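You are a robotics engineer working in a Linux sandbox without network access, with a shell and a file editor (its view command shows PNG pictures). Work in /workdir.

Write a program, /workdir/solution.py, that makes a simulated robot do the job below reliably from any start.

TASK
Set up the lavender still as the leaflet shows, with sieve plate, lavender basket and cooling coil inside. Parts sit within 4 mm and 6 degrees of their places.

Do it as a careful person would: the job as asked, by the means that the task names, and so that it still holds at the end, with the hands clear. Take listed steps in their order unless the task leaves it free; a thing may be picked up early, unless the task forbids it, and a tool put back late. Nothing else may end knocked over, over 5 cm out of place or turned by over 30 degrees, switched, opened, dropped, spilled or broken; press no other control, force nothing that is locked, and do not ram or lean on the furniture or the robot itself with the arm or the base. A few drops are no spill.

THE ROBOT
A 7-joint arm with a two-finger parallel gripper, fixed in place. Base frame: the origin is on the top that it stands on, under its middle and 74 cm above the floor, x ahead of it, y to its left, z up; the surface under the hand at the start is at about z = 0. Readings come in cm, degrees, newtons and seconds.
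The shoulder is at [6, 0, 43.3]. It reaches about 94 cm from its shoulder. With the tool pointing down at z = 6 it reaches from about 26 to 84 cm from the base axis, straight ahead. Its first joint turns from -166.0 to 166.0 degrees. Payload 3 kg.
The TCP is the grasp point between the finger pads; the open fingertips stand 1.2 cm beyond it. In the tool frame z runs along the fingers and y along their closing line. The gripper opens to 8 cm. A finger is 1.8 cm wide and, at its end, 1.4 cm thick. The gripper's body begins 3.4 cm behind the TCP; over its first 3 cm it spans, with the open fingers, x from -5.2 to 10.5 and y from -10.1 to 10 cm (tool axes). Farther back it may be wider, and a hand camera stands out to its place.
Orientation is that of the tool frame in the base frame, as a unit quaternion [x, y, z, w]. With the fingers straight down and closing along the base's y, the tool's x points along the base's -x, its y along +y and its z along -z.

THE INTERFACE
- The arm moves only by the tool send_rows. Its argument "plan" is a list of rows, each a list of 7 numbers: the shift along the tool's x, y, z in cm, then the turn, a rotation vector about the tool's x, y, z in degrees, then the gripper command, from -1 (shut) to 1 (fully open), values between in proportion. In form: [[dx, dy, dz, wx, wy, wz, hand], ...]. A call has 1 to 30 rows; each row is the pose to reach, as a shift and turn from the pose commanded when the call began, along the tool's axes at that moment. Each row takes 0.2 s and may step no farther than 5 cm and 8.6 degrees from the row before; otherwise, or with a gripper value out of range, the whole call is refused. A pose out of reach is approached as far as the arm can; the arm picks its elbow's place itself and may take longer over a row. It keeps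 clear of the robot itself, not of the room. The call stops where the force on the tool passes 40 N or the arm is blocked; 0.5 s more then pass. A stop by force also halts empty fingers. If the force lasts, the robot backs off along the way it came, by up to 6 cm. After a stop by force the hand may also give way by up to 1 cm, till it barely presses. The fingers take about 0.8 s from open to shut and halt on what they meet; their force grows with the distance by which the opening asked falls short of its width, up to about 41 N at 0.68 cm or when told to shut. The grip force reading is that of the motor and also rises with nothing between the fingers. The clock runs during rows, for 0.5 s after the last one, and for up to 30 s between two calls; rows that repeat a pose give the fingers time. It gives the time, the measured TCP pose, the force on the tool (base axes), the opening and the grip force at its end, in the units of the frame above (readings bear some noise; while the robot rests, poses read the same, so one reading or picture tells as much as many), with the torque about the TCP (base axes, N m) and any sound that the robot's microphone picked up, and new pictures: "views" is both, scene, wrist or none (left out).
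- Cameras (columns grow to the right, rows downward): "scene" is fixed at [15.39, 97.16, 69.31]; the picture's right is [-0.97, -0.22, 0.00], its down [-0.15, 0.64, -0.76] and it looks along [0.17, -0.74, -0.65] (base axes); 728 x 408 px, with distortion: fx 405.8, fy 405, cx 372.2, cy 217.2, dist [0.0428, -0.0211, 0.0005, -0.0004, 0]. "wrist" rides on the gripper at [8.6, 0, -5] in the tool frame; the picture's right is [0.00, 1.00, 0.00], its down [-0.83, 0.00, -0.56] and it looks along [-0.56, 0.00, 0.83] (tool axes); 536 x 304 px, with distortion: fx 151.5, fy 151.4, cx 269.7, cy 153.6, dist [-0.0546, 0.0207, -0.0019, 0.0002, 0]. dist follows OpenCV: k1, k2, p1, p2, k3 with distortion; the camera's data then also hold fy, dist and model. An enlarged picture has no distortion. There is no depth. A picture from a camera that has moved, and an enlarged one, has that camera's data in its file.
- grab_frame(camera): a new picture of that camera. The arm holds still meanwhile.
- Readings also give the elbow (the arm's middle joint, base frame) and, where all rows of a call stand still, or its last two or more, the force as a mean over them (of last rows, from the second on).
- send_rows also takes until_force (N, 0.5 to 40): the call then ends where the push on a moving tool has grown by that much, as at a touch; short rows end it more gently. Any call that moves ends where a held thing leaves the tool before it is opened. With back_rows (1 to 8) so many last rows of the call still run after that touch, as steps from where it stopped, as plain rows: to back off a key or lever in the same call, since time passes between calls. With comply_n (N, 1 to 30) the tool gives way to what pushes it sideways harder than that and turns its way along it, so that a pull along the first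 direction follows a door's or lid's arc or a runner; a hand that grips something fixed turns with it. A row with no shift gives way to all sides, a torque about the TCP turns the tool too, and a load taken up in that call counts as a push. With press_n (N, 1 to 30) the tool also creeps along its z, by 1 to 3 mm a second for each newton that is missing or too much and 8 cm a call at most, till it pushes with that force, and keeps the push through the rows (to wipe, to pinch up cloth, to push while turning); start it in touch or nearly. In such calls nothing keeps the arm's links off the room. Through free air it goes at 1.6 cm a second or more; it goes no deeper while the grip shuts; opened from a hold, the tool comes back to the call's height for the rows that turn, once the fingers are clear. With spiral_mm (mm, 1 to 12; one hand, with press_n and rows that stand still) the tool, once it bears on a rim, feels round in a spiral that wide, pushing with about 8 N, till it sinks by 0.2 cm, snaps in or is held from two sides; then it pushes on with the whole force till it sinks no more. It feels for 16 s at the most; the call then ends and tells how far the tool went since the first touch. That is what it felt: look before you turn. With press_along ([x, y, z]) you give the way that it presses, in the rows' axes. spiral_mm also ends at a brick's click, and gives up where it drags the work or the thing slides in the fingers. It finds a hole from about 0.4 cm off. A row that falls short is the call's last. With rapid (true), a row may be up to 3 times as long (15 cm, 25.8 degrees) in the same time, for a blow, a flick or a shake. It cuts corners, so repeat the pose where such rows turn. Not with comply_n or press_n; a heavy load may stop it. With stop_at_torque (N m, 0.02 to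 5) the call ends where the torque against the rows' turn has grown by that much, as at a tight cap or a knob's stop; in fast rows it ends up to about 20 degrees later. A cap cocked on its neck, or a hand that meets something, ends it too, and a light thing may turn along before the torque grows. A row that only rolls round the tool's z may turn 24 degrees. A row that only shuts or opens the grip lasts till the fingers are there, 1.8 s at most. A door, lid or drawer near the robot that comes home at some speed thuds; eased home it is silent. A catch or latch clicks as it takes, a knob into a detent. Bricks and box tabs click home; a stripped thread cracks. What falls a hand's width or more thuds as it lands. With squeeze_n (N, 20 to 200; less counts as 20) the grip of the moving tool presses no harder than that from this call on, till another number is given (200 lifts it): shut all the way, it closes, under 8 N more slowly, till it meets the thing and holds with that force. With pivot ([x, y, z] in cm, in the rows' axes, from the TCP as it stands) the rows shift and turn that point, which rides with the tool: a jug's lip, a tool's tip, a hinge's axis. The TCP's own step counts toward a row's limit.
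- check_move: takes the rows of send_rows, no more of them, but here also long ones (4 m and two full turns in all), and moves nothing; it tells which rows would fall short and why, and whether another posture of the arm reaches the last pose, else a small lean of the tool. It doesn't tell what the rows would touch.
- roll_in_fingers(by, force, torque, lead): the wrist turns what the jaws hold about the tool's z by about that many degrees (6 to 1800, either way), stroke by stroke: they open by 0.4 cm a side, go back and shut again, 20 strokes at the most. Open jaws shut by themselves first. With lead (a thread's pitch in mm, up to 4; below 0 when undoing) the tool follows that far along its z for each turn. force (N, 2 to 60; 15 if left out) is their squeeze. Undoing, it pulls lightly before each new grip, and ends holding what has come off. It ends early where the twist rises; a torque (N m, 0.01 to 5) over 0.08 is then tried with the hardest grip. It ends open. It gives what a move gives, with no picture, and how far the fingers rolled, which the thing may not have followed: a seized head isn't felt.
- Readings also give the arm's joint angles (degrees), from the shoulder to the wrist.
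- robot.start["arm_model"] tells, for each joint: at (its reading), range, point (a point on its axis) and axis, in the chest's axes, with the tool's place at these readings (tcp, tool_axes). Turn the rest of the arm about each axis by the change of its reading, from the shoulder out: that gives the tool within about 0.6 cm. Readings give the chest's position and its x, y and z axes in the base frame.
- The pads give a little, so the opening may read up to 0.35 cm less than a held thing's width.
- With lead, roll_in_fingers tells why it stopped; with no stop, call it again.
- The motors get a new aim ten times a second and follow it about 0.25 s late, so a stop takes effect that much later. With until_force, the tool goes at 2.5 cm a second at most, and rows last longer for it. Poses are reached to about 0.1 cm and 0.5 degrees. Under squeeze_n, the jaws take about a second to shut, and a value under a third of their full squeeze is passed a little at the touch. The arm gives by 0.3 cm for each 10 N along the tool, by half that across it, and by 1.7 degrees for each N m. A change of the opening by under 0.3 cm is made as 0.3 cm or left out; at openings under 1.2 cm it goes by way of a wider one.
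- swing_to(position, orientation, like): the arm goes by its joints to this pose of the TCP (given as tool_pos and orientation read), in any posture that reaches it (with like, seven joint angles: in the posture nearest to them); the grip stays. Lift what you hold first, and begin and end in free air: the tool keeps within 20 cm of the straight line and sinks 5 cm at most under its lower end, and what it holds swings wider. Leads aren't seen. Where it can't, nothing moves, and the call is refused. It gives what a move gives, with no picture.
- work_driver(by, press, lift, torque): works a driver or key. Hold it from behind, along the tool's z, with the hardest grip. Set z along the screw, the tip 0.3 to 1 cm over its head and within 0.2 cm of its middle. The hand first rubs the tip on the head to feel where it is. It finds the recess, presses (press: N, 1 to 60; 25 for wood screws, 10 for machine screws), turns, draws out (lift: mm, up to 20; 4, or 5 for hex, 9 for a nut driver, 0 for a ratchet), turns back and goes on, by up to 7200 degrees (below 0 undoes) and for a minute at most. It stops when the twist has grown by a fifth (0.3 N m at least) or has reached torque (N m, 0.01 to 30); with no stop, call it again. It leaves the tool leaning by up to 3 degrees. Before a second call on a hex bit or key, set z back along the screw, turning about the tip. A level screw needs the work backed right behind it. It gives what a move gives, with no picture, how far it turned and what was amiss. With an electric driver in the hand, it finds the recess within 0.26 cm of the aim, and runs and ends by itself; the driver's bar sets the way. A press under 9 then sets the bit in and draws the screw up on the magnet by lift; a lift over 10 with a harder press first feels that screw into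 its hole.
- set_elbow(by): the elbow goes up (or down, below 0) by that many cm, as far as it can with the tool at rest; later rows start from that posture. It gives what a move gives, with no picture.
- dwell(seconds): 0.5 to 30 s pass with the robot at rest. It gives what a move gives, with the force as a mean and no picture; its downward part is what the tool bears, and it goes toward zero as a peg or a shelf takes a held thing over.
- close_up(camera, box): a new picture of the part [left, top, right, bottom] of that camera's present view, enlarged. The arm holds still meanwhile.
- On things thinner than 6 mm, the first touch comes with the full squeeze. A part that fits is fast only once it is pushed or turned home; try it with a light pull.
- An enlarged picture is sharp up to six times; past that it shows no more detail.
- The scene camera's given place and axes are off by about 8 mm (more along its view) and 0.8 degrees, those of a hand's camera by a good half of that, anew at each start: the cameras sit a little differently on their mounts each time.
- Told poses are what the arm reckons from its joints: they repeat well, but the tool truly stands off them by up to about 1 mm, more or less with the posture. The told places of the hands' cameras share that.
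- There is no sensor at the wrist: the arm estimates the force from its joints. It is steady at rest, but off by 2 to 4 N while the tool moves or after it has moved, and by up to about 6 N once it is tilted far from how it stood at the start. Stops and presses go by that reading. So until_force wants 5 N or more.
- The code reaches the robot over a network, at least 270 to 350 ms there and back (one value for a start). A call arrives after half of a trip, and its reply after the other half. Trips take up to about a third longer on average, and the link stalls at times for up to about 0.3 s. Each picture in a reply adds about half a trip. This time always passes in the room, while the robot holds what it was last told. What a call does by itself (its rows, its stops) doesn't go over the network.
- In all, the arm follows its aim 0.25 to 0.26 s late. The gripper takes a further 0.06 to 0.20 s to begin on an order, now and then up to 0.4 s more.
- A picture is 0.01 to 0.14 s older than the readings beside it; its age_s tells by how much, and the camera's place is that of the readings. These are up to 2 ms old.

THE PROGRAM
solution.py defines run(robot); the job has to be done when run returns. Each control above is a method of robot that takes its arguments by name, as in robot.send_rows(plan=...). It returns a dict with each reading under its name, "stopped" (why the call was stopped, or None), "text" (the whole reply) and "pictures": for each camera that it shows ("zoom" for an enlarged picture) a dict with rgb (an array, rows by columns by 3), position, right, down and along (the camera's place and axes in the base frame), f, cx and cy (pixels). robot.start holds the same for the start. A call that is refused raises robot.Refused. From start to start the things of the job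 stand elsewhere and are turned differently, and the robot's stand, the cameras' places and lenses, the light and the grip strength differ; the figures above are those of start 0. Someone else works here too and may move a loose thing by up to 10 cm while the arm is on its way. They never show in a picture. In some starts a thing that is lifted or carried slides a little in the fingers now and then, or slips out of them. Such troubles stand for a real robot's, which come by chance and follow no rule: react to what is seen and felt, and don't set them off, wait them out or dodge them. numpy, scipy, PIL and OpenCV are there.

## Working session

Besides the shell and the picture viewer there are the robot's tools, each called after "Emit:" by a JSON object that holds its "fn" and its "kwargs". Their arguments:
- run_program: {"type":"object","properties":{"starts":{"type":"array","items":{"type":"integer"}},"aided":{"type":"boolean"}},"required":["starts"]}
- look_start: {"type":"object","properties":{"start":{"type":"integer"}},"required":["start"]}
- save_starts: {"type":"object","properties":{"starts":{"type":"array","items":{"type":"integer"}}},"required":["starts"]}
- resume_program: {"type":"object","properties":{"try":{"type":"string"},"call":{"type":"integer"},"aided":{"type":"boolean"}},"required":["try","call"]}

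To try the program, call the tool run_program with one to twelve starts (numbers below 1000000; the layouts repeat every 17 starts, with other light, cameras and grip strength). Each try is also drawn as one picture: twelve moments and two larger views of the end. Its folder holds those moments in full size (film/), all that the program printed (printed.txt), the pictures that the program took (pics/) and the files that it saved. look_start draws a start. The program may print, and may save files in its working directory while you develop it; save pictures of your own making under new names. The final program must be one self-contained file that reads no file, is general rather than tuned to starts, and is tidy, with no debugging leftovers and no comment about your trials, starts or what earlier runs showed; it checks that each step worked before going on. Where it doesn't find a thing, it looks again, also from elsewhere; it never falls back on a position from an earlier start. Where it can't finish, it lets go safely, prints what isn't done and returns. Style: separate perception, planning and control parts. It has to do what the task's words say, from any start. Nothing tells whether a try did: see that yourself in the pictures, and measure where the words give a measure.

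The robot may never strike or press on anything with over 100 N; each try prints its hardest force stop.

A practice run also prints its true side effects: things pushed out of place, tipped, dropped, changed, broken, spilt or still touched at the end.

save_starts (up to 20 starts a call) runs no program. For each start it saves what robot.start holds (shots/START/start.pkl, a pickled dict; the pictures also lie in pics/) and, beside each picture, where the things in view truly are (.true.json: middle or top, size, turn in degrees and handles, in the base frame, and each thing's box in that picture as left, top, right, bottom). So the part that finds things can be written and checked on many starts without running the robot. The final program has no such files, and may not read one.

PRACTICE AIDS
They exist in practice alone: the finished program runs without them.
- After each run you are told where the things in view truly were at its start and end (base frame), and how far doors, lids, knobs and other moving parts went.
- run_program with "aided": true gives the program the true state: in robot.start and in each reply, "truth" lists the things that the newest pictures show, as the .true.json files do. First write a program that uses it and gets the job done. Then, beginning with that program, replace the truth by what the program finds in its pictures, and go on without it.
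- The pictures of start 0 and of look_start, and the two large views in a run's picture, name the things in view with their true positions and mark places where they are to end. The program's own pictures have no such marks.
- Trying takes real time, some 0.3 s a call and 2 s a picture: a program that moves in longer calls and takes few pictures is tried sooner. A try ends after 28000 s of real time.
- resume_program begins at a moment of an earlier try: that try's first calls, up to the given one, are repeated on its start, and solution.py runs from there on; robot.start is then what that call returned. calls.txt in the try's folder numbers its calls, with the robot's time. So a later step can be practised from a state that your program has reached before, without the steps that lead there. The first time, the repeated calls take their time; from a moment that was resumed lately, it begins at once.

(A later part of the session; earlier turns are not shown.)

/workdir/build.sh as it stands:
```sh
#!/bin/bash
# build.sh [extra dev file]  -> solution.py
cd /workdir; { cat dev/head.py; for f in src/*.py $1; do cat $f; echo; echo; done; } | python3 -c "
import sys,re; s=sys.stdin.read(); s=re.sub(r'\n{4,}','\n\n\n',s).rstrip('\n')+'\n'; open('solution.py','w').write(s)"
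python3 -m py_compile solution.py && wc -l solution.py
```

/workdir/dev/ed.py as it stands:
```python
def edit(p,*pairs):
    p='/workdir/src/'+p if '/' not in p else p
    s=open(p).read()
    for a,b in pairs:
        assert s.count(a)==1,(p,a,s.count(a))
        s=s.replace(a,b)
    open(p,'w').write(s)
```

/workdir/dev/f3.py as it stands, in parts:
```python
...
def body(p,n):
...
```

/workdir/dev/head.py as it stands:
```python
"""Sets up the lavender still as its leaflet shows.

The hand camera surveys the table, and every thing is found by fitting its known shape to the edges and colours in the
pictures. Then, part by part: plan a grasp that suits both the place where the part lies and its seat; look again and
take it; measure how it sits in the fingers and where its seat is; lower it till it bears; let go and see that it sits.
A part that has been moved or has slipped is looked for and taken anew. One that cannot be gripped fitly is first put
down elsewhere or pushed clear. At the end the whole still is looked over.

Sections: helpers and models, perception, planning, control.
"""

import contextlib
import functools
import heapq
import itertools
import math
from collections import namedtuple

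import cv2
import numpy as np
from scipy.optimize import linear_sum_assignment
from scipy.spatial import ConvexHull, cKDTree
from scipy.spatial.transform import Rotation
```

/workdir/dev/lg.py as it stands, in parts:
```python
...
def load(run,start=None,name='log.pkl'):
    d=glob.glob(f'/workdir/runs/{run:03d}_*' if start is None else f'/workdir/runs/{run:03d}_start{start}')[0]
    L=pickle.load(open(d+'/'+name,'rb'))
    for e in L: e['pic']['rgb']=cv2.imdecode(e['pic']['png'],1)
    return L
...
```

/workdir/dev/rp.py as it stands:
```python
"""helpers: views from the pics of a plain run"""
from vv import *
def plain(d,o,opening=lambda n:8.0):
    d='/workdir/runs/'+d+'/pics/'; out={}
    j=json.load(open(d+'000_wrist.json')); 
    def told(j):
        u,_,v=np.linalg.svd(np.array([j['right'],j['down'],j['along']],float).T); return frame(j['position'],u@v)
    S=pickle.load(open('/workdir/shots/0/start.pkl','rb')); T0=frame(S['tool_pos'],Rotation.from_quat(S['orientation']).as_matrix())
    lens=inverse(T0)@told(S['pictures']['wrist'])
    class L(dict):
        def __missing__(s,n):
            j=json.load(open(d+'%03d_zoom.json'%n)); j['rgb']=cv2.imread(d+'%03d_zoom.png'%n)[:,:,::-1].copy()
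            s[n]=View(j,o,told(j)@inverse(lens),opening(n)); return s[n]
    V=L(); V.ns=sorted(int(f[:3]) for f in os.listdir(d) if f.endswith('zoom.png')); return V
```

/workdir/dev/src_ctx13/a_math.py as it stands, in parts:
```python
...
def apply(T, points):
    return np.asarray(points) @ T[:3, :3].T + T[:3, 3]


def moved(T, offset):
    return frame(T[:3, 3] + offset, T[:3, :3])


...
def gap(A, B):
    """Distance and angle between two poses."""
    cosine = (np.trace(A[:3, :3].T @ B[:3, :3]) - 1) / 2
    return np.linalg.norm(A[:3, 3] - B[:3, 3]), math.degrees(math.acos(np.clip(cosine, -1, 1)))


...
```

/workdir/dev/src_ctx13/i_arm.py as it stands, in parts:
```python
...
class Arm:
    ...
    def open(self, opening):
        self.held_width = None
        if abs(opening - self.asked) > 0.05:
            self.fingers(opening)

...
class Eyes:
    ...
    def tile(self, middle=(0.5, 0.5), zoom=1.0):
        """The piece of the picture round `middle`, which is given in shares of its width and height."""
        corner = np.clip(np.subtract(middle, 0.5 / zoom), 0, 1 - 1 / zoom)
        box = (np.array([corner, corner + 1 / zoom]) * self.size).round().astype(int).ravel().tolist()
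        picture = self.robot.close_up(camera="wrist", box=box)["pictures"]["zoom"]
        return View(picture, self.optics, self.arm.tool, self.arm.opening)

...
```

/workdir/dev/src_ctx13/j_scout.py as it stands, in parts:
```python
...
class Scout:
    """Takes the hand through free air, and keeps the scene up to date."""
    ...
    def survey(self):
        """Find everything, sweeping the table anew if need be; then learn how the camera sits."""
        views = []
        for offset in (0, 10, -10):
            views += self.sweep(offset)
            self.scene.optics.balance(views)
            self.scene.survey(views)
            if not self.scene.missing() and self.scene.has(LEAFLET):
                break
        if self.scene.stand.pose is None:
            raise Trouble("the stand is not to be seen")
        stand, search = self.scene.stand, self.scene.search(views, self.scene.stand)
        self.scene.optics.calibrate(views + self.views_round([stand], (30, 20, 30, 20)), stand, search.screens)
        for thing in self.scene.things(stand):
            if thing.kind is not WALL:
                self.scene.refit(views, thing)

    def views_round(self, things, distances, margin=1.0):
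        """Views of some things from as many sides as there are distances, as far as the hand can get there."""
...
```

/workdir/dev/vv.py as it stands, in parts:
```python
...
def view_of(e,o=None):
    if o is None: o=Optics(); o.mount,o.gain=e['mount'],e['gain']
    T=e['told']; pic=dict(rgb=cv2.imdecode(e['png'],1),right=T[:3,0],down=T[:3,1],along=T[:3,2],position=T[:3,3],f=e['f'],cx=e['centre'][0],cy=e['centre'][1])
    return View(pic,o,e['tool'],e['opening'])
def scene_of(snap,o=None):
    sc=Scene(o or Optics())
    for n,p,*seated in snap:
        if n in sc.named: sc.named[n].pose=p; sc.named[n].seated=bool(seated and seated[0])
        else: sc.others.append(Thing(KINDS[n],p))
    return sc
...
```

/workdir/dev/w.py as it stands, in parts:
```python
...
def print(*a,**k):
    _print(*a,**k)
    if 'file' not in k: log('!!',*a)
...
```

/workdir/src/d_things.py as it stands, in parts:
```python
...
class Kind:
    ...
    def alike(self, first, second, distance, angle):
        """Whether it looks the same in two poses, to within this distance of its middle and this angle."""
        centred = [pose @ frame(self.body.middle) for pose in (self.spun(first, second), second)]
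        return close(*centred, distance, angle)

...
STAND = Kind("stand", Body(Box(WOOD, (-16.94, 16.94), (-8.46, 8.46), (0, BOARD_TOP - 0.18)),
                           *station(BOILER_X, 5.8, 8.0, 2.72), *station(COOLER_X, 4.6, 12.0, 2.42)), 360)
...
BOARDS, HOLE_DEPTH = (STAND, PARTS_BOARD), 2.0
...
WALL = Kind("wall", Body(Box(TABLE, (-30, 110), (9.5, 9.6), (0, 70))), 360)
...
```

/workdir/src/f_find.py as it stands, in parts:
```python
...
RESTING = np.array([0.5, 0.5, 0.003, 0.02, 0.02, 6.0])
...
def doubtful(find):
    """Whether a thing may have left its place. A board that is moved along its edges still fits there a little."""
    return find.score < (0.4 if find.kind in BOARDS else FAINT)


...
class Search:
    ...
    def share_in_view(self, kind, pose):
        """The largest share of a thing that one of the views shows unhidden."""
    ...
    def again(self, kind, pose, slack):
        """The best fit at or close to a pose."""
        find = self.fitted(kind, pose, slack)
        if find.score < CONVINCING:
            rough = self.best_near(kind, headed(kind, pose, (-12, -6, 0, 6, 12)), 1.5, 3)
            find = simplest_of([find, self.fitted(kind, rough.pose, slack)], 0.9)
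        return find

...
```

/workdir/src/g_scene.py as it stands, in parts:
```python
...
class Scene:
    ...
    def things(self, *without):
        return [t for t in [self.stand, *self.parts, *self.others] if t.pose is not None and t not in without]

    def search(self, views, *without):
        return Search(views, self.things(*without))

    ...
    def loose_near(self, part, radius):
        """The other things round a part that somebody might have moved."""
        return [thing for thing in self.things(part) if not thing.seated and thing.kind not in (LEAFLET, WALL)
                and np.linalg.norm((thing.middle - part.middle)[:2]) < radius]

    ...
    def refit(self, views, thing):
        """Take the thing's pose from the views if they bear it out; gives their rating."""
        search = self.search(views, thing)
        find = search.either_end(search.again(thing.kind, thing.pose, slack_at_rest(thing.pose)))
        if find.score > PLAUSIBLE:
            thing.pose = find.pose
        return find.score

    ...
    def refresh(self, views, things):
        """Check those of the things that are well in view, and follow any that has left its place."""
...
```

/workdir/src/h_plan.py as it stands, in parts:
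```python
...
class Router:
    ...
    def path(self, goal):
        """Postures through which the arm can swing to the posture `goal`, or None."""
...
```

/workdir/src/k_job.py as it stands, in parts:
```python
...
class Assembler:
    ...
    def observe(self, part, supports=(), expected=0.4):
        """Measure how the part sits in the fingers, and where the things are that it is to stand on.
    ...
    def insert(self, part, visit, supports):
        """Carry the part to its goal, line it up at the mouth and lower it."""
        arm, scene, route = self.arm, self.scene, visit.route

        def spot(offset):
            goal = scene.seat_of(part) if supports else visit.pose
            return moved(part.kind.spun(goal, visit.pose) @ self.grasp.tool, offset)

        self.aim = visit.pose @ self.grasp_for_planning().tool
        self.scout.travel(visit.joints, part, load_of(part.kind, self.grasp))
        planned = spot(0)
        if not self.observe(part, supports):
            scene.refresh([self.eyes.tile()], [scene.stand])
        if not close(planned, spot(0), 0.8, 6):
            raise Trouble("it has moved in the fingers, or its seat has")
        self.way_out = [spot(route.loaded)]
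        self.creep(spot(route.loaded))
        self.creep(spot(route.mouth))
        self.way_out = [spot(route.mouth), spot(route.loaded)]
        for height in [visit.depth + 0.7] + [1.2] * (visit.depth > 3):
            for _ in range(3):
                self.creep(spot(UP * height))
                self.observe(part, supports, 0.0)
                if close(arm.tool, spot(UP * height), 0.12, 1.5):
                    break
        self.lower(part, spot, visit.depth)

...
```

```bash
cd /workdir/dev && python3 - <<'EOF'
from ed import edit
edit('j_scout.py',
('''        stand, search = self.scene.stand, self.scene.search(views, self.scene.stand)
        self.scene.optics.calibrate(views + self.views_round([stand], (30, 20, 30, 20)), stand, search.screens)
        for thing in self.scene.things(stand):
            if thing.kind is not WALL:
                self.scene.refit(views, thing)
''','''        self.calibrate(views)
        for thing in self.scene.things(self.scene.stand):
            if thing.kind is not WALL:
                self.scene.refit(views, thing)

    def calibrate(self, views):
        """Fit the camera's mount to these views and to closer ones of the stand; start afresh if that is moved."""
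        scene, stand = self.scene, self.scene.stand
        for _ in range(3):
            before, views = stand.pose, views + self.views_round([stand], (30, 20, 30, 20))
            scene.refresh(views[-1:], [stand])
            if STAND.alike(before, stand.pose, 2.0, 8):
                break
            views = []
        if views:
            scene.optics.calibrate(views, stand, scene.search(views, stand).screens)
'''))
edit('k_job.py',
('''        if not self.observe(part, supports):
            scene.refresh([self.eyes.tile()], [scene.stand])
''','''        if not self.observe(part, supports) or self.scout.failed:
            scene.refresh([self.eyes.tile()], scene.loose_near(part, 25.0) if self.scout.failed else [scene.stand])
'''))
EOF
cat > r7.py <<'EOF'
"""false moves of boards in logged views; calibration from the four close views alone"""
from rp import *
dirs=[d for d in sorted(glob.glob('/workdir/runs/03[1-4]*')) if os.path.exists(d+'/views.pkl')]
for d in dirs[int(sys.argv[1])::2]:
    V=pickle.load(open(d+'/views.pkl','rb')); f0=min(e['f'] for e in V); n=dbt=0; out=[]; t0=time.time()
    for e in V:
        if e['f']>f0*1.02 or 'after' not in e or e['n']<42: continue
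        v=view_of(e); sc=scene_of(e['after'],v.optics)
        for t in sc.things():
            if t.kind in BOARDS and sc.search([v],t).share_in_view(t.kind,t.pose)>.4:
                n+=1; b=t.pose.copy(); dbt+=doubtful(sc.search([v],t).again(t.kind,t.pose,RESTING)); sc.refresh([v],[t])
                if not t.kind.alike(b,t.pose,.45,3): out.append((e['n'],t.name,(t.middle-apply(b,t.kind.body.middle)).round(1).tolist(),round(gap(b,t.pose)[1])))
    print(d[-12:],n,dbt,out,'%.0fs'%(time.time()-t0),flush=True)
EOF
export OMP_NUM_THREADS=1; (timeout 560 python3 r7.py 0 > /tmp/a.txt 2>&1 &  timeout 560 python3 r7.py 1 > /tmp/b.txt 2>&1; wait); cat /tmp/a.txt /tmp/b.txt
```

```text
031_start119 20 8 [] 4s
031_start123 1 0 [] 0s
031_start128 27 6 [] 5s
032_start136 21 6 [] 4s
032_start139 12 1 [] 2s
032_start145 11 1 [] 2s
033_start154 16 2 [] 3s
033_start158 13 2 [] 2s
033_start161 10 1 [] 2s
034_start164 17 7 [] 3s
034_start166 21 8 [] 4s
034_start169 23 4 [] 3s
031_start121 28 8 [] 6s
031_start125 25 17 [] 6s
031_start131 23 6 [] 4s
032_start138 19 5 [] 3s
032_start143 19 5 [] 3s
032_start150 5 1 [] 1s
033_start157 3 2 [] 1s
033_start159 13 1 [] 2s
033_start163 22 9 [] 5s
034_start165 24 7 [] 5s
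034_start168 15 4 [] 3s
034_start173 11 1 [] 2s
```

Emit:
{"fn": "save_starts", "kwargs": {"starts": [212]}}

```text
shots/212: start.pkl, pics/000_scene.true.json, pics/000_wrist.true.json
```

```bash
cd /workdir && ls shots/212 && python3 - <<'EOF'
import pickle
W=pickle.load(open('dev/w212.pkl','rb')); S=pickle.load(open('shots/212/start.pkl','rb'))
pickle.dump(dict(start=S,table=W['table'],things=W['things'],gain=W['gain'],mount=W['mount'],asked=8.0),open('dev/state212.pkl','wb'))
EOF
echo "RESUME='/workdir/dev/state212.pkl'; UNTIL='small ring'" > dev/cfg.py; ./build.sh dev/w.py; sed -n 394,400p runs/040_start212/calls.txt
```

```text
pics
start.pkl
2770 solution.py
394 738.9 s swing_to
395 740.9 s swing_to
396 742.9 s swing_to
397 743.2 s close_up
398 764.3 s swing_to
399 766.6 s swing_to
400 766.9 s close_up
```

Emit:
{"fn": "resume_program", "kwargs": {"try": "040_start212", "call": 397, "aided": true}}

```text
start 212: the program ran to its end; ended at 951 s after 104 calls; force stops 1, the hardest at 40 N; side effects: none; picture: runs/043_start212/film.png
truly, at the start (base frame, cm): still stand middle [27.0, -11.0, 6.7], turned -137.0 degrees; spirit burner middle [17.3, 5.6, 2.3], turned 60.0 degrees; large ring middle [35.0, 31.9, 0.5], turned 53.0 degrees; boiler middle [59.1, -0.7, 3.9], turned -139.0 degrees; sieve plate middle [64.6, 25.1, 1.2], turned -175.0 degrees; short column middle [71.2, 18.5, 3.8], turned -105.0 degrees; lavender basket middle [25.8, 24.5, 3.6], turned -108.0 degrees; onion dome middle [51.6, 14.5, 3.5], turned 27.0 degrees; funnel middle [35.7, -38.2, 1.8], turned 84.0 degrees; small ring middle [42.9, -21.8, 0.5], turned -69.0 degrees; tall cooler middle [-0.4, -40.1, 5.0], turned 13.0 degrees; cooling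 coil middle [6.1, -27.5, 2.3], turned -44.0 degrees; swan neck middle [17.4, -46.4, 5.7], turned -123.0 degrees; thermometer middle [-13.9, -47.6, 1.4], turned 20.0 degrees; leaflet middle [75.3, -10.0, 13.3], turned -134.0 degrees
truly, at the end (base frame, cm): still stand middle [27.0, -11.1, 6.7], turned -137.0 degrees; spirit burner middle [32.2, -6.4, 4.5], turned 9.0 degrees; large ring middle [32.4, -5.7, 8.5], turned -17.0 degrees; boiler middle [32.3, -6.3, 12.0], turned 53.0 degrees; short column middle [32.3, -6.3, 18.6], turned -142.0 degrees; onion dome middle [32.3, -6.3, 24.8], turned -8.0 degrees; blue flask middle [20.5, -17.2, 4.8], turned 142.0 degrees; funnel middle [20.5, -17.2, 7.8], turned -9.0 degrees; small ring middle [42.9, -21.8, 0.5], turned -69.0 degrees; tall cooler middle [-0.4, -40.1, 5.0], turned 13.0 degrees; cooling coil middle [6.1, -27.5, 2.3], turned -44.0 degrees; thermometer middle [-13.9, -47.6, 1.4], turned 20.0 degrees; parts board middle [14.5, -44.5, 2.9], turned -123.0 degrees; oil phial middle [42.8, -48.4, 4.0], turned -115.0 degrees; oil phial middle [52.7, -41.4, 4.0], turned -129.0 degrees; oil phial middle [49.5, -46.0, 4.0], turned -149.0 degrees
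funnel: it had to be pushed to where the hand has room
funnel: it had to be put down tilted, and may have settled otherwise
```

```bash
cd /workdir && cut -c1-210 runs/043_start212/log.txt; : > dev/cfg.py
```

```text
   1  436s ===== funnel
   1  443s  NOPLAN 7s
  12  458s   EXAMINE funnel True 3 views best 53 [ 57.98 -25.34   1.56] err[0.08 0.06 0.16] tilt 63.0/63 2s
  12  460s  NUDGE (array([ 56.38, -21.45,   3.05]), array([-11.  ,  -6.35,   0.  ]), 26.000000000000004) 2s
  21  472s   stop send_rows stopped in row 16: touch;  [0.3, -1.9, 4.4] [51.77, -24.15, 3.24]
  21  472s !! funnel: it had to be pushed to where the hand has room
  24  479s  FIND funnel
  33  488s   EXAMINE funnel True 3 views best 60 [ 55.28 -27.54   1.46] err[0.08 0.06 0.06] tilt 62.3/62 2s
  33  496s  plan funnel c25.0(1.7 9.9) grasp [0.  0.  3.9] w 4.0 tilts 29 30 open 6.0 5.2 depth 0.0 0.0 8s
  39  505s     refit funnel s0.69 err[0.04 0.09 0.1 ] tilt 62.5/62
  42  508s     refit funnel s0.69 err[0.03 0.07 0.08] tilt 62.1/62
  49  515s   held [52, 68, 69, 68] shift [ 0.02 -0.04 -0.05] [ 0. -0.  0.] err[0.05 0.15 0.01] tilt 61.7/63 toseat [ 32.64 -12.73   0.75] 61.7 w3.81 F [-0.6, -2.5, 2.6]
  49  515s  PARK funnel c10.0 [55.91  3.54  0.61] tilt 30 [   1.   41.    1.  125.  -84.   28. -192.]
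  54  525s   held [49, 60, 61, 64] shift [-0.17 -0.05  0.01] [ 0. -0.  0.] err[0.12 0.04 0.04] tilt 61.9/62  w3.81 F [-0.1, -1.4, 3.1]
  58  528s   held [62, 67, 65, 66] shift [-0.17 -0.05  0.01] [ 0. -0.  0.] err[ 0.14 -0.01 -0.03] tilt 62.1/63  w3.81 F [0.3, -1.4, 1.6]
  59  530s   stop send_rows stopped in row 8: touch; t [1.0, -1.0, 3.4] [56.01, -0.05, 2.49]
  60  531s   held [61, 64, 61, 62] shift [-0.17 -0.05  0.01] [ 0. -0.  0.] err[0.09 0.07 0.04] tilt 62.1/63 toseat [35.5 20.6 -5.4] 62.1 w3.81 F [1.0, -1.0, 3.4]
  64  535s   left stayed/came [34, 20] open 5.20
  64  535s !! funnel: it had to be put down tilted, and may have settled otherwise
  64  535s  FIND funnel
  72  545s   EXAMINE funnel True 3 views best 63 [56.34  2.14  1.48] err[0.04 0.14 0.08] tilt 63.1/62 2s
  72  549s  plan funnel c8.0(1.0 5.8) grasp [0.   0.   3.09] w 4.0 tilts 41 22 open 6.0 5.2 depth 0.0 1.4 4s
  77  554s     refit funnel s0.61 err[0.06 0.18 0.1 ] tilt 62.4/62
  80  557s     refit funnel s0.63 err[0.05 0.21 0.09] tilt 62.0/62
  86  562s   held [66, 65, 64, 64] shift [-0. -0. -0.] [ 0.  0. -0.] err[0.   0.2  0.17] tilt 61.7/62 toseat [35.54 20.79 -2.88] 61.7 w3.92 F [-0.6, -1.7, -0.3]
  86  563s  insert funnel c6.5 [ 20.44 -17.04   6.  ] tilt 22 [ -49.   -4.   -0.  168.   -1.   38. -181.]
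  91  574s     support blue flask 19 err[ 0.06  0.15 -0.  ] tilt 0.0/0
  91  574s   held [17, 47, 50, 50, 19] shift [ 0.4   0.1  -0.08] [ 0. -0. -0.] err[-0.03  0.21 -0.07] tilt 0.3/0 toseat [ 1.5  -1.64  9.33] 0.3 w3.92 F [1.6, -3.0, 0.3]
  97  582s     support blue flask 12 err[ 0.06  0.15 -0.  ] tilt 0.0/0
  97  582s   held [43, 43, 42, 43, 12] shift [ 0.4   0.1  -0.08] [ 0. -0. -0.] err[-0.02  0.2  -0.01] tilt 0.2/0 toseat [0.01 0.05 2.09] 0.2 w3.92 F [0.9, -2.7, 1.3]
  98  589s   stop send_rows stopped in row 16: touch;  [-0.2, -2.9, 1.8] [20.64, -17.38, 8.99]
  99  590s   held [35, 41, 40, 40] shift [0.26 0.12 0.05] [ 0.  0. -0.] err[0.07 0.07 0.05] tilt 0.1/0 toseat [ 0.11 -0.08  0.05] 0.1 w3.92 F [-0.2, -2.9, 1.8]
 103  597s   left stayed/came [48, 10] open 5.20
 104  598s   sits [10, 66, 64] err[-0.01  0.13 -0.  ] tilt 0.0/0 rel [ 0.03 -0.02  0.  ]
```

Emit:
{"fn": "run_program", "kwargs": {"starts": [216,224], "aided": true}}

```text
start 216: the program ran to its end; ended at 994 s after 584 calls; force stops 0; side effects: none; picture: runs/044_start216/film.png
truly, at the start (base frame, cm): still stand middle [27.6, 25.4, 6.7], turned -91.0 degrees; spirit burner middle [12.7, 40.3, 2.3], turned 157.0 degrees; large ring middle [19.0, 53.2, 0.5], turned -106.0 degrees; boiler middle [40.9, 53.2, 3.9], turned -46.0 degrees; sieve plate middle [43.4, 41.1, 1.2], turned 173.0 degrees; short column middle [41.3, 65.6, 3.8], turned 93.0 degrees; lavender basket middle [14.0, 68.8, 3.6], turned -129.0 degrees; onion dome middle [30.6, 69.8, 3.5], turned 155.0 degrees; blue flask middle [24.4, -23.1, 2.6], turned 45.0 degrees; funnel middle [43.8, 18.7, 1.8], turned 5.0 degrees; small ring middle [23.9, 0.2, 0.5], turned -73.0 degrees; tall cooler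 middle [40.0, -23.9, 5.0], turned 49.0 degrees; cooling coil middle [49.4, -0.3, 2.3], turned 4.0 degrees; swan neck middle [42.0, -7.0, 5.7], turned -90.0 degrees; thermometer middle [54.8, 22.3, 1.4], turned 128.0 degrees
truly, at the end (base frame, cm): still stand middle [27.6, 25.4, 6.7], turned -91.0 degrees; large ring middle [27.4, 31.8, 8.5], turned 149.0 degrees; boiler middle [27.8, 32.4, 12.0], turned -48.0 degrees; short column middle [27.8, 32.5, 18.6], turned 82.0 degrees; onion dome middle [27.7, 32.5, 24.8], turned 146.0 degrees; blue flask middle [27.4, 16.3, 4.8], turned 5.0 degrees; small ring middle [28.0, 16.3, 12.5], turned -91.0 degrees; tall cooler middle [27.3, 16.4, 17.1], turned 156.0 degrees; cooling coil middle [27.3, 16.4, 17.5], turned -152.0 degrees; swan neck middle [27.5, 24.5, 28.2], turned -92.0 degrees; thermometer middle [27.8, 32.5, 33.1], turned -91.0 degrees
cooling coil: it had to be pushed to where the hand has room
cooling coil: the hand's way is blocked
cooling coil: it had to be put down tilted, and may have settled otherwise
cooling coil: it is not clearly seen in its seat
The still is set up.

start 224: the program ran to its end; ended at 1071 s after 601 calls; force stops 0; side effects: none; picture: runs/044_start224/film.png
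truly, at the start (base frame, cm): still stand middle [28.3, 15.7, 6.7], turned -74.0 degrees; spirit burner middle [6.7, 29.9, 2.3], turned -72.0 degrees; large ring middle [21.3, 48.8, 0.5], turned 120.0 degrees; boiler middle [39.0, 42.6, 3.9], turned -109.0 degrees; sieve plate middle [37.6, 55.5, 1.2], turned -162.0 degrees; short column middle [19.5, 61.9, 3.8], turned 73.0 degrees; lavender basket middle [34.3, 67.7, 3.6], turned 2.0 degrees; onion dome middle [0.6, 46.2, 3.5], turned -17.0 degrees; funnel middle [49.2, 7.9, 1.8], turned -97.0 degrees; small ring middle [27.6, -12.5, 0.5], turned -99.0 degrees; cooling coil middle [52.1, -8.4, 2.4], turned 119.0 degrees; swan neck middle [46.4, -16.3, 5.7], turned -77.0 degrees; thermometer middle [55.0, 3.6, 1.4], turned -10.0 degrees; oil phial middle [66.5, 13.0, 4.0], turned -84.0 degrees; leaflet middle [60.9, 46.4, 13.3], turned -87.0 degrees; oil phial middle [67.5, 7.5, 4.0], turned -104.0 degrees
truly, at the end (base frame, cm): still stand middle [28.3, 15.7, 6.7], turned -74.0 degrees; spirit burner middle [26.4, 22.4, 4.5], turned -126.0 degrees; large ring middle [26.2, 21.8, 8.5], turned 166.0 degrees; boiler middle [26.4, 22.4, 12.0], turned 87.0 degrees; short column middle [26.4, 22.4, 18.6], turned 38.0 degrees; onion dome middle [26.4, 22.4, 24.8], turned -65.0 degrees; blue flask middle [30.8, 7.0, 4.8], turned -138.0 degrees; funnel middle [30.9, 7.0, 7.8], turned 9.0 degrees; small ring middle [31.5, 7.2, 12.5], turned -74.0 degrees; tall cooler middle [30.9, 7.0, 17.1], turned -106.0 degrees; cooling coil middle [30.9, 7.0, 17.5], turned -86.0 degrees; swan neck middle [28.6, 14.7, 28.2], turned -74.0 degrees; thermometer middle [26.4, 22.4, 33.1], turned -75.0 degrees
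large ring: it has moved in the fingers, or its seat has
lavender basket: it has left the fingers
lavender basket: it had to be put down tilted, and may have settled otherwise
cooling coil: it had to be pushed to where the hand has room
cooling coil: it is not clearly seen in its seat
The still is set up.
```

```bash
cd /workdir && sed -n '/===== cooling coil/,/===== swan/p' runs/044_start216/log.txt | cut -c1-200; head -1 runs/044_start216/log.txt; sed -n '/===== cooling coil/,/insert cool/p' runs/044_start224/log.txt | cut -c1-200; sed -n '/===== large ring/,/===== boiler/p' runs/044_start224/log.txt | cut -c1-200
```

```text
 387  581s ===== cooling coil
 387  587s  NOPLAN 6s
 398  602s   EXAMINE cooling coil True 3 views best 49 [49.55 -0.2   2.33] err[0.15 0.1  0.03] tilt 86.3/86 1s
 398  609s  NUDGE (array([ 46.56, -12.63,   4.49]), array([2.51, 9.37, 0.  ]), 13.000000000000014) 7s
 401  615s   MOVED lavender plant from [ 63.44 -11.49   5.15] to [ 63.44 -11.     5.15]
 404  622s !! cooling coil: it had to be pushed to where the hand has room
 406  626s  FIND cooling coil
 413  635s   EXAMINE cooling coil True 3 views best 49 [53.03  1.83  2.21] err[0.13 0.13 0.01] tilt 85.4/85 1s
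 413  641s  plan cooling coil c12.4(4.4 0.9) grasp [0.  0.  5.8] w 3.9 tilts 25 24 open 5.9 5.1 depth 0.0 0.0 7s
 417  648s     refit cooling coil s0.49 err[0.08 0.11 0.  ] tilt 85.1/85
 420  651s     refit cooling coil s0.53 err[0.1  0.14 0.03] tilt 85.1/85
 427  660s   held [37, 52, 53, 53] shift [ 0.06  0.1  -0.11] [-0.  0.  0.] err[ 0.11  0.15 -0.03] tilt 85.0/86 toseat [25.65 -5.44  0.07] 85.0 w3.94 F [0.4, -0.8, -1.2]
 427  660s  PARK cooling coil c0.6 [43.86 20.71  1.73] tilt 24 [ 26.  24.  -2. 141. -55.  29. -31.]
 429  662s   held [43, 51, 52, 49] shift [ 0.05  0.07 -0.15] [ 0.  0. -0.] err[ 0.05  0.1  -0.03] tilt 86.1/87  w3.94 F [1.4, -0.9, 0.2]
 434  673s   stop send_rows stopped in row 4: the arm was blocked (forearm on something  [-0.1, -0.9, -0.2] [45.51, 15.15, 3.14]
 434  673s !! cooling coil: the hand's way is blocked
 437  678s   held [42, 54, 51, 51] shift [ 0.07  0.09 -0.12] [ 0.  0. -0.] err[ 0.12  0.09 -0.06] tilt 85.8/87 toseat [16.25  4.21  0.74] 85.8 w3.94 F [0.0, -1.6, -0.9]
 437  679s  PARK cooling coil c3.9 [41.14  8.93  1.73] tilt 24 [ 25.  26.  -2. 140. 130.  13.  27.]
 442  690s   held [18, 52, 52, 49] shift [-0.09 -0.06 -0.22] [ 0.  0. -0.] err[ 0.13  0.11 -0.06] tilt 86.2/87  w3.94 F [1.4, 1.6, -0.3]
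 443  691s   GUESSES stand 14.0 [('0.19', [27.0, 26.0, 7.0])] 0s
 443  691s   FOLLOW stand False [27.72 25.34  6.7 ] err[ 0.12 -0.06  0.  ] tilt 0.1/0 yaw-0.4 0s
 449  698s   held [57, 58, 57, 55] shift [-0.09 -0.06 -0.22] [ 0.  0. -0.] err[ 0.13  0.02 -0.11] tilt 85.9/87  w3.94 F [-0.1, 1.3, 0.4]
 450  701s   stop send_rows stopped in row 9: touch; t [0.2, 1.9, 1.5] [44.98, 13.03, 2.21]
 451  702s   held [48, 54, 54, 52] shift [-0.09 -0.06 -0.22] [ 0.  0. -0.] err[ 0.06 -0.01 -0.07] tilt 85.7/85 toseat [13.55 -7.56 -8.87] 85.7 w3.94 F [0.2, 1.9, 1.5]
 455  707s   left stayed/came [59, 22] open 5.10
 455  707s !! cooling coil: it had to be put down tilted, and may have settled otherwise
 455  707s  FIND cooling coil
 465  717s   EXAMINE cooling coil True 3 views best 43 [46.09 14.    2.17] err[ 0.19  0.1  -0.03] tilt 85.3/85 1s
 465  719s  plan cooling coil c5.7(0.6 3.0) grasp [ 0.    0.   13.28] w 2.15 tilts 27 60 open 4.15 3.3499999999999996 depth 0.0 11.6 2s
 468  724s   GUESSES parts board 14.0 [] 0s
 468  724s   FOLLOW parts board False [38.66 -7.02  2.9 ] - 0s
 469  724s     refit cooling coil s0.48 err[ 0.15  0.08 -0.06] tilt 86.7/85
 472  728s     refit cooling coil s0.47 err[ 0.17  0.07 -0.06] tilt 87.1/85
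 479  742s   held [34, 34, 33, 36, 26] shift [0.2  0.08 0.04] [ 0.1 -2.5 -0.5] err[0.33 0.23 0.15] tilt 89.6/86 toseat [13.75 -7.47  5.31] 89.6 w2.11 F [0.5, 1.0, -1.4]
 479  742s  insert cooling coil c3.2 [27.64 16.46 10.49] tilt 63 [  21.   -5.    4.  138.   15.  106. -168.]
 483  752s     support tall cooler 0 err[ 0.34  0.06 -0.01] tilt 0.0/0
 483  752s   held [36, 37, 39, 39, 32] shift [0.2  0.08 0.04] [ 0.1 -2.5 -0.5] err[0.05 0.11 0.33] tilt 2.5/2 toseat [ 0.5   0.12 14.33] 2.5 w2.11 F [-2.6, 1.9, 0.3]
 489  759s     support tall cooler 0 err[ 0.34  0.06 -0.01] tilt 0.0/0
 489  759s   held [32, 35, 37, 38, 0] shift [0.18 0.13 0.05] [ 0.1 -2.5 -0.5] err[0.26 0.11 0.31] tilt 0.1/4 toseat [ 0.02  0.06 12.32] 0.1 w2.11 F [-0.9, 3.2, 1.4]
 492  772s     support tall cooler 49 err[ 0.18  0.12 -0.01] tilt 0.0/0
 492  772s   held [31, 32, 34, 36, 49] shift [0.18 0.11 0.07] [ 0.1 -2.5 -0.5] err[0.11 0.09 0.33] tilt 0.5/3 toseat [ 0.33 -0.05  1.24] 0.5 w2.11 F [-0.1, 4.2, 0.8]
 494  784s     support tall cooler 51 err[ 0.08  0.05 -0.01] tilt 0.0/0
 494  784s   held [26, 32, 38, 38, 51] shift [0.13 0.09 0.07] [ 0.1 -4.8 -0.5] err[0.15 0.11 0.24] tilt 2.5/2 toseat [0.76 0.07 1.14] 2.5 w2.11 F [2.2, 3.2, 0.7]
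 496  797s     support tall cooler 56 err[ 0.07  0.06 -0.01] tilt 0.0/0
 496  797s   held [27, 33, 31, 33, 56] shift [-0.09  0.1   0.12] [ 0.1 -4.8 -0.5] err[0.14 0.08 0.08] tilt 0.3/2 toseat [ 0.11 -0.    0.99] 0.3 w2.11 F [2.4, 2.5, -0.9]
 497  813s   stop send_rows stopped in row 8: touch; t [-0.4, 2.8, 3.3] [27.25, 16.27, 23.95]
 498  815s   held [11, 14, 14, 14] shift [-0.17  0.11  0.2 ] [ 0.1 -4.8 -0.5] err[0.17 0.02 0.12] tilt 0.4/1 toseat [0.03 0.08 0.13] 0.4 w2.11 F [-0.4, 2.8, 3.3]
 501  826s   left stayed/came [0, 0] open 3.35
 502  827s   NOT SITS [0, 0, 0] err[0.17 0.12 0.12] tilt 0.4/1 rel [0.03 0.08 0.13]
 502  827s !! cooling coil: it is not clearly seen in its seat
 502  827s  FIND cooling coil
 512  837s   sits [71, 83] err[ 0.2   0.09 -0.01] tilt 0.0/1 rel [0.13 0.04 0.  ]
 512  837s   EXAMINE cooling coil True 3 views best 83 [27.5  16.39 17.49] err[ 0.2   0.09 -0.01] tilt 0.0/1 0s
 512  837s ===== swan neck
   2    2s   posture off [ 6.7  -0.11 -6.6   0.14 -0.4  -0.23  0.5 ]
 457  707s ===== cooling coil
 457  713s  NOPLAN 5s
 466  725s   EXAMINE cooling coil True 3 views best 50 [51.98 -8.53  2.39] err[-0.12 -0.13 -0.01] tilt 89.6/89 1s
 466  729s  NUDGE (array([ 58.46, -10.09,   3.69]), array([-1.09,  4.06,  0.  ]), 25.99999999999999) 3s
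 470  735s   GUESSES parts board 14.0 [('0.12', [43.0, -17.0, 3.0]), ('0.03', [34.0, -17.0, 3.0]), ('0.01', [39.0, -8.0, 3.0])] 0s
 470  735s   FOLLOW parts board False [ 42.8  -17.15   2.9 ] - 0s
 470  735s   MOVED lavender plant from [ 62.69 -21.1    5.15] to [ 63.2  -21.     5.15]
 474  742s !! cooling coil: it had to be pushed to where the hand has room
 476  746s  FIND cooling coil
 485  755s   EXAMINE cooling coil True 3 views best 52 [51.19 -6.82  2.41] err[-0.11 -0.12  0.01] tilt 89.7/89 1s
 485  756s  plan cooling coil c5.7(0.4 2.8) grasp [ 0.    0.   13.18] w 2.15 tilts 15 75 open 4.15 3.3499999999999996 depth 0.0 11.6 1s
 489  760s     refit cooling coil s0.53 err[-0.17 -0.08  0.01] tilt 91.1/89
 493  765s     refit cooling coil s0.44 err[-0.08 -0.1   0.03] tilt 90.9/89
 502  783s   held [26, 30, 31, 30, 26] shift [0.04 0.03 0.03] [-0.  0.  0.] err[ 0.01 -0.03 -0.02] tilt 90.7/89 toseat [ 15.67 -18.71  10.49] 90.7 w2.16 F [-1.3, -0.6, -2.2]
 502  783s  insert cooling coil c2.7 [30.74  6.89 10.49] tilt 75 [   6.    4.    0.  133.   11.  117. -172.]
  75  106s ===== large ring
  75  109s  plan large ring c9.0(0.8 0.3) grasp [ 0.   -4.6   1.38] w 1.2000000000000002 tilts 0 0 open 3.2 2.4000000000000004 depth 0.0 1.4 2s
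  80  114s     refit large ring s0.63 err[ 0.53  0.89 -0.  ] tilt 0.0/0 yaw-0.1
  83  116s     refit large ring s0.62 err[ 0.58  0.9  -0.  ] tilt 0.0/0 yaw0.0
  89  122s   held [43, 61, 61, 61, 61] shift [-0.02 -0.04 -0.06] [-0.  -0.   0.3] err[-0.05 -0.08  0.02] tilt 0.1/0 yaw0.4 toseat [-4.44 26.73 -5.59] 45.9 w1.28 F [-0.7, -0.5, -3.4]
  89  122s  insert large ring c0.7 [26.27 22.23  8.01] tilt 0 [  54.   14.   -1.  164.    7.    2. -120.]
  92  128s     support stand 46 err[-0.06 -0.15  0.  ] tilt 0.1/0 yaw0.2
  92  128s   held [17, 24, 29, 29, 23] shift [ 0.46 -0.01 -0.35] [-0.2  3.5  6. ] err[-0.03 -0.14  0.32] tilt 3.7/3 yaw5.3 toseat [-0.16 -0.04  3.52] 7.1 w1.25 F [-0.2, 1.0, -2.9]
  92  128s !! large ring: it has moved in the fingers, or its seat has
  93  131s   held [30, 30, 30, 31, 22] shift [ 0.45 -0.01 -0.35] [-0.2  3.5  5.8] err[-0.03 -0.14  0.32] tilt 3.7/3 yaw5.2 toseat [-0.16 -0.03  3.52] 6.9 w1.25 F [-0.2, 1.0, -2.9]
  93  131s  insert large ring c0.4 [26.29 22.27  8.01] tilt 3 [ 52.  14.  -7. 163. -32.   3. -84.]
  95  135s     support stand 48 err[-0.09 -0.12  0.  ] tilt 0.1/0 yaw0.2
  95  135s   held [28, 30, 30, 31, 20] shift [ 0.24 -0.14 -0.51] [-2.5  0.2  1.8] err[-0.12 -0.13 -0.07] tilt 3.9/4 yaw0.4 toseat [0.05 0.02 3.55] 5.5 w1.25 F [-0.8, 0.6, -3.0]
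 101  141s     support stand 46 err[-0.08 -0.16  0.  ] tilt 0.1/0 yaw0.3
 101  141s   held [39, 51, 51, 54, 51] shift [ 0.16 -0.15 -0.56] [-2.5  0.3  1. ] err[-0.07 -0.13 -0.07] tilt 0.1/1 yaw0.5 toseat [0.04 0.06 2.11] 0.8 w1.25 F [-0.9, 1.1, -2.1]
 102  145s   stop send_rows stopped in row 17: touch;  [-1.5, -0.4, -0.9] [27.53, 26.81, 9.82]
 103  146s   held [28, 47, 47, 46, 47] shift [ 0.13 -0.1  -0.43] [-2.5  0.3  1.3] err[-0.08 -0.07  0.01] tilt 0.2/0 yaw0.2 toseat [ 0.03  0.02 -0.  ] 0.1 w1.25 F [-1.5, -0.4, -0.9]
 107  150s   left stayed/came [51, 7] open 2.40
 108  151s   sits [7, 57, 58] err[-0.12 -0.15  0.01] tilt 0.0/0 yaw0.2 rel [-0.01  0.04  0.  ]
 108  151s ===== boiler
```

Emit:
{"fn": "save_starts", "kwargs": {"starts": [216,145]}}

```text
shots/216: start.pkl, pics/000_scene.true.json, pics/000_wrist.true.json
shots/145: start.pkl, pics/000_scene.true.json, pics/000_wrist.true.json
```

```bash
cd /workdir && ls && cat dev/cfg.py && wc -l src/*.py && cat build.sh && ls runs | tail -12
```

```text
__pycache__
build.sh
dev
mont.py
pics
runs
shots
solution.py
src
start0
tab.py
v
   101 src/a_math.py
   107 src/b_kin.py
   210 src/c_shapes.py
   245 src/d_things.py
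   225 src/e_fit.py
   393 src/f_find.py
   247 src/g_scene.py
   465 src/h_plan.py
   152 src/i_arm.py
   125 src/j_scout.py
   328 src/k_job.py
  2598 total
#!/bin/bash
# build.sh [extra dev file]  -> solution.py
cd /workdir; { cat dev/head.py; for f in src/*.py $1; do cat $f; echo; echo; done; } | python3 -c "
import sys,re; s=sys.stdin.read(); s=re.sub(r'\n{4,}','\n\n\n',s).rstrip('\n')+'\n'; open('solution.py','w').write(s)"
python3 -m py_compile solution.py && wc -l solution.py
038_start211
039_start209
040_start209
040_start212
040_start213
040_start214
040_start215
040_start216
041_start216
043_start212
044_start216
044_start224
```

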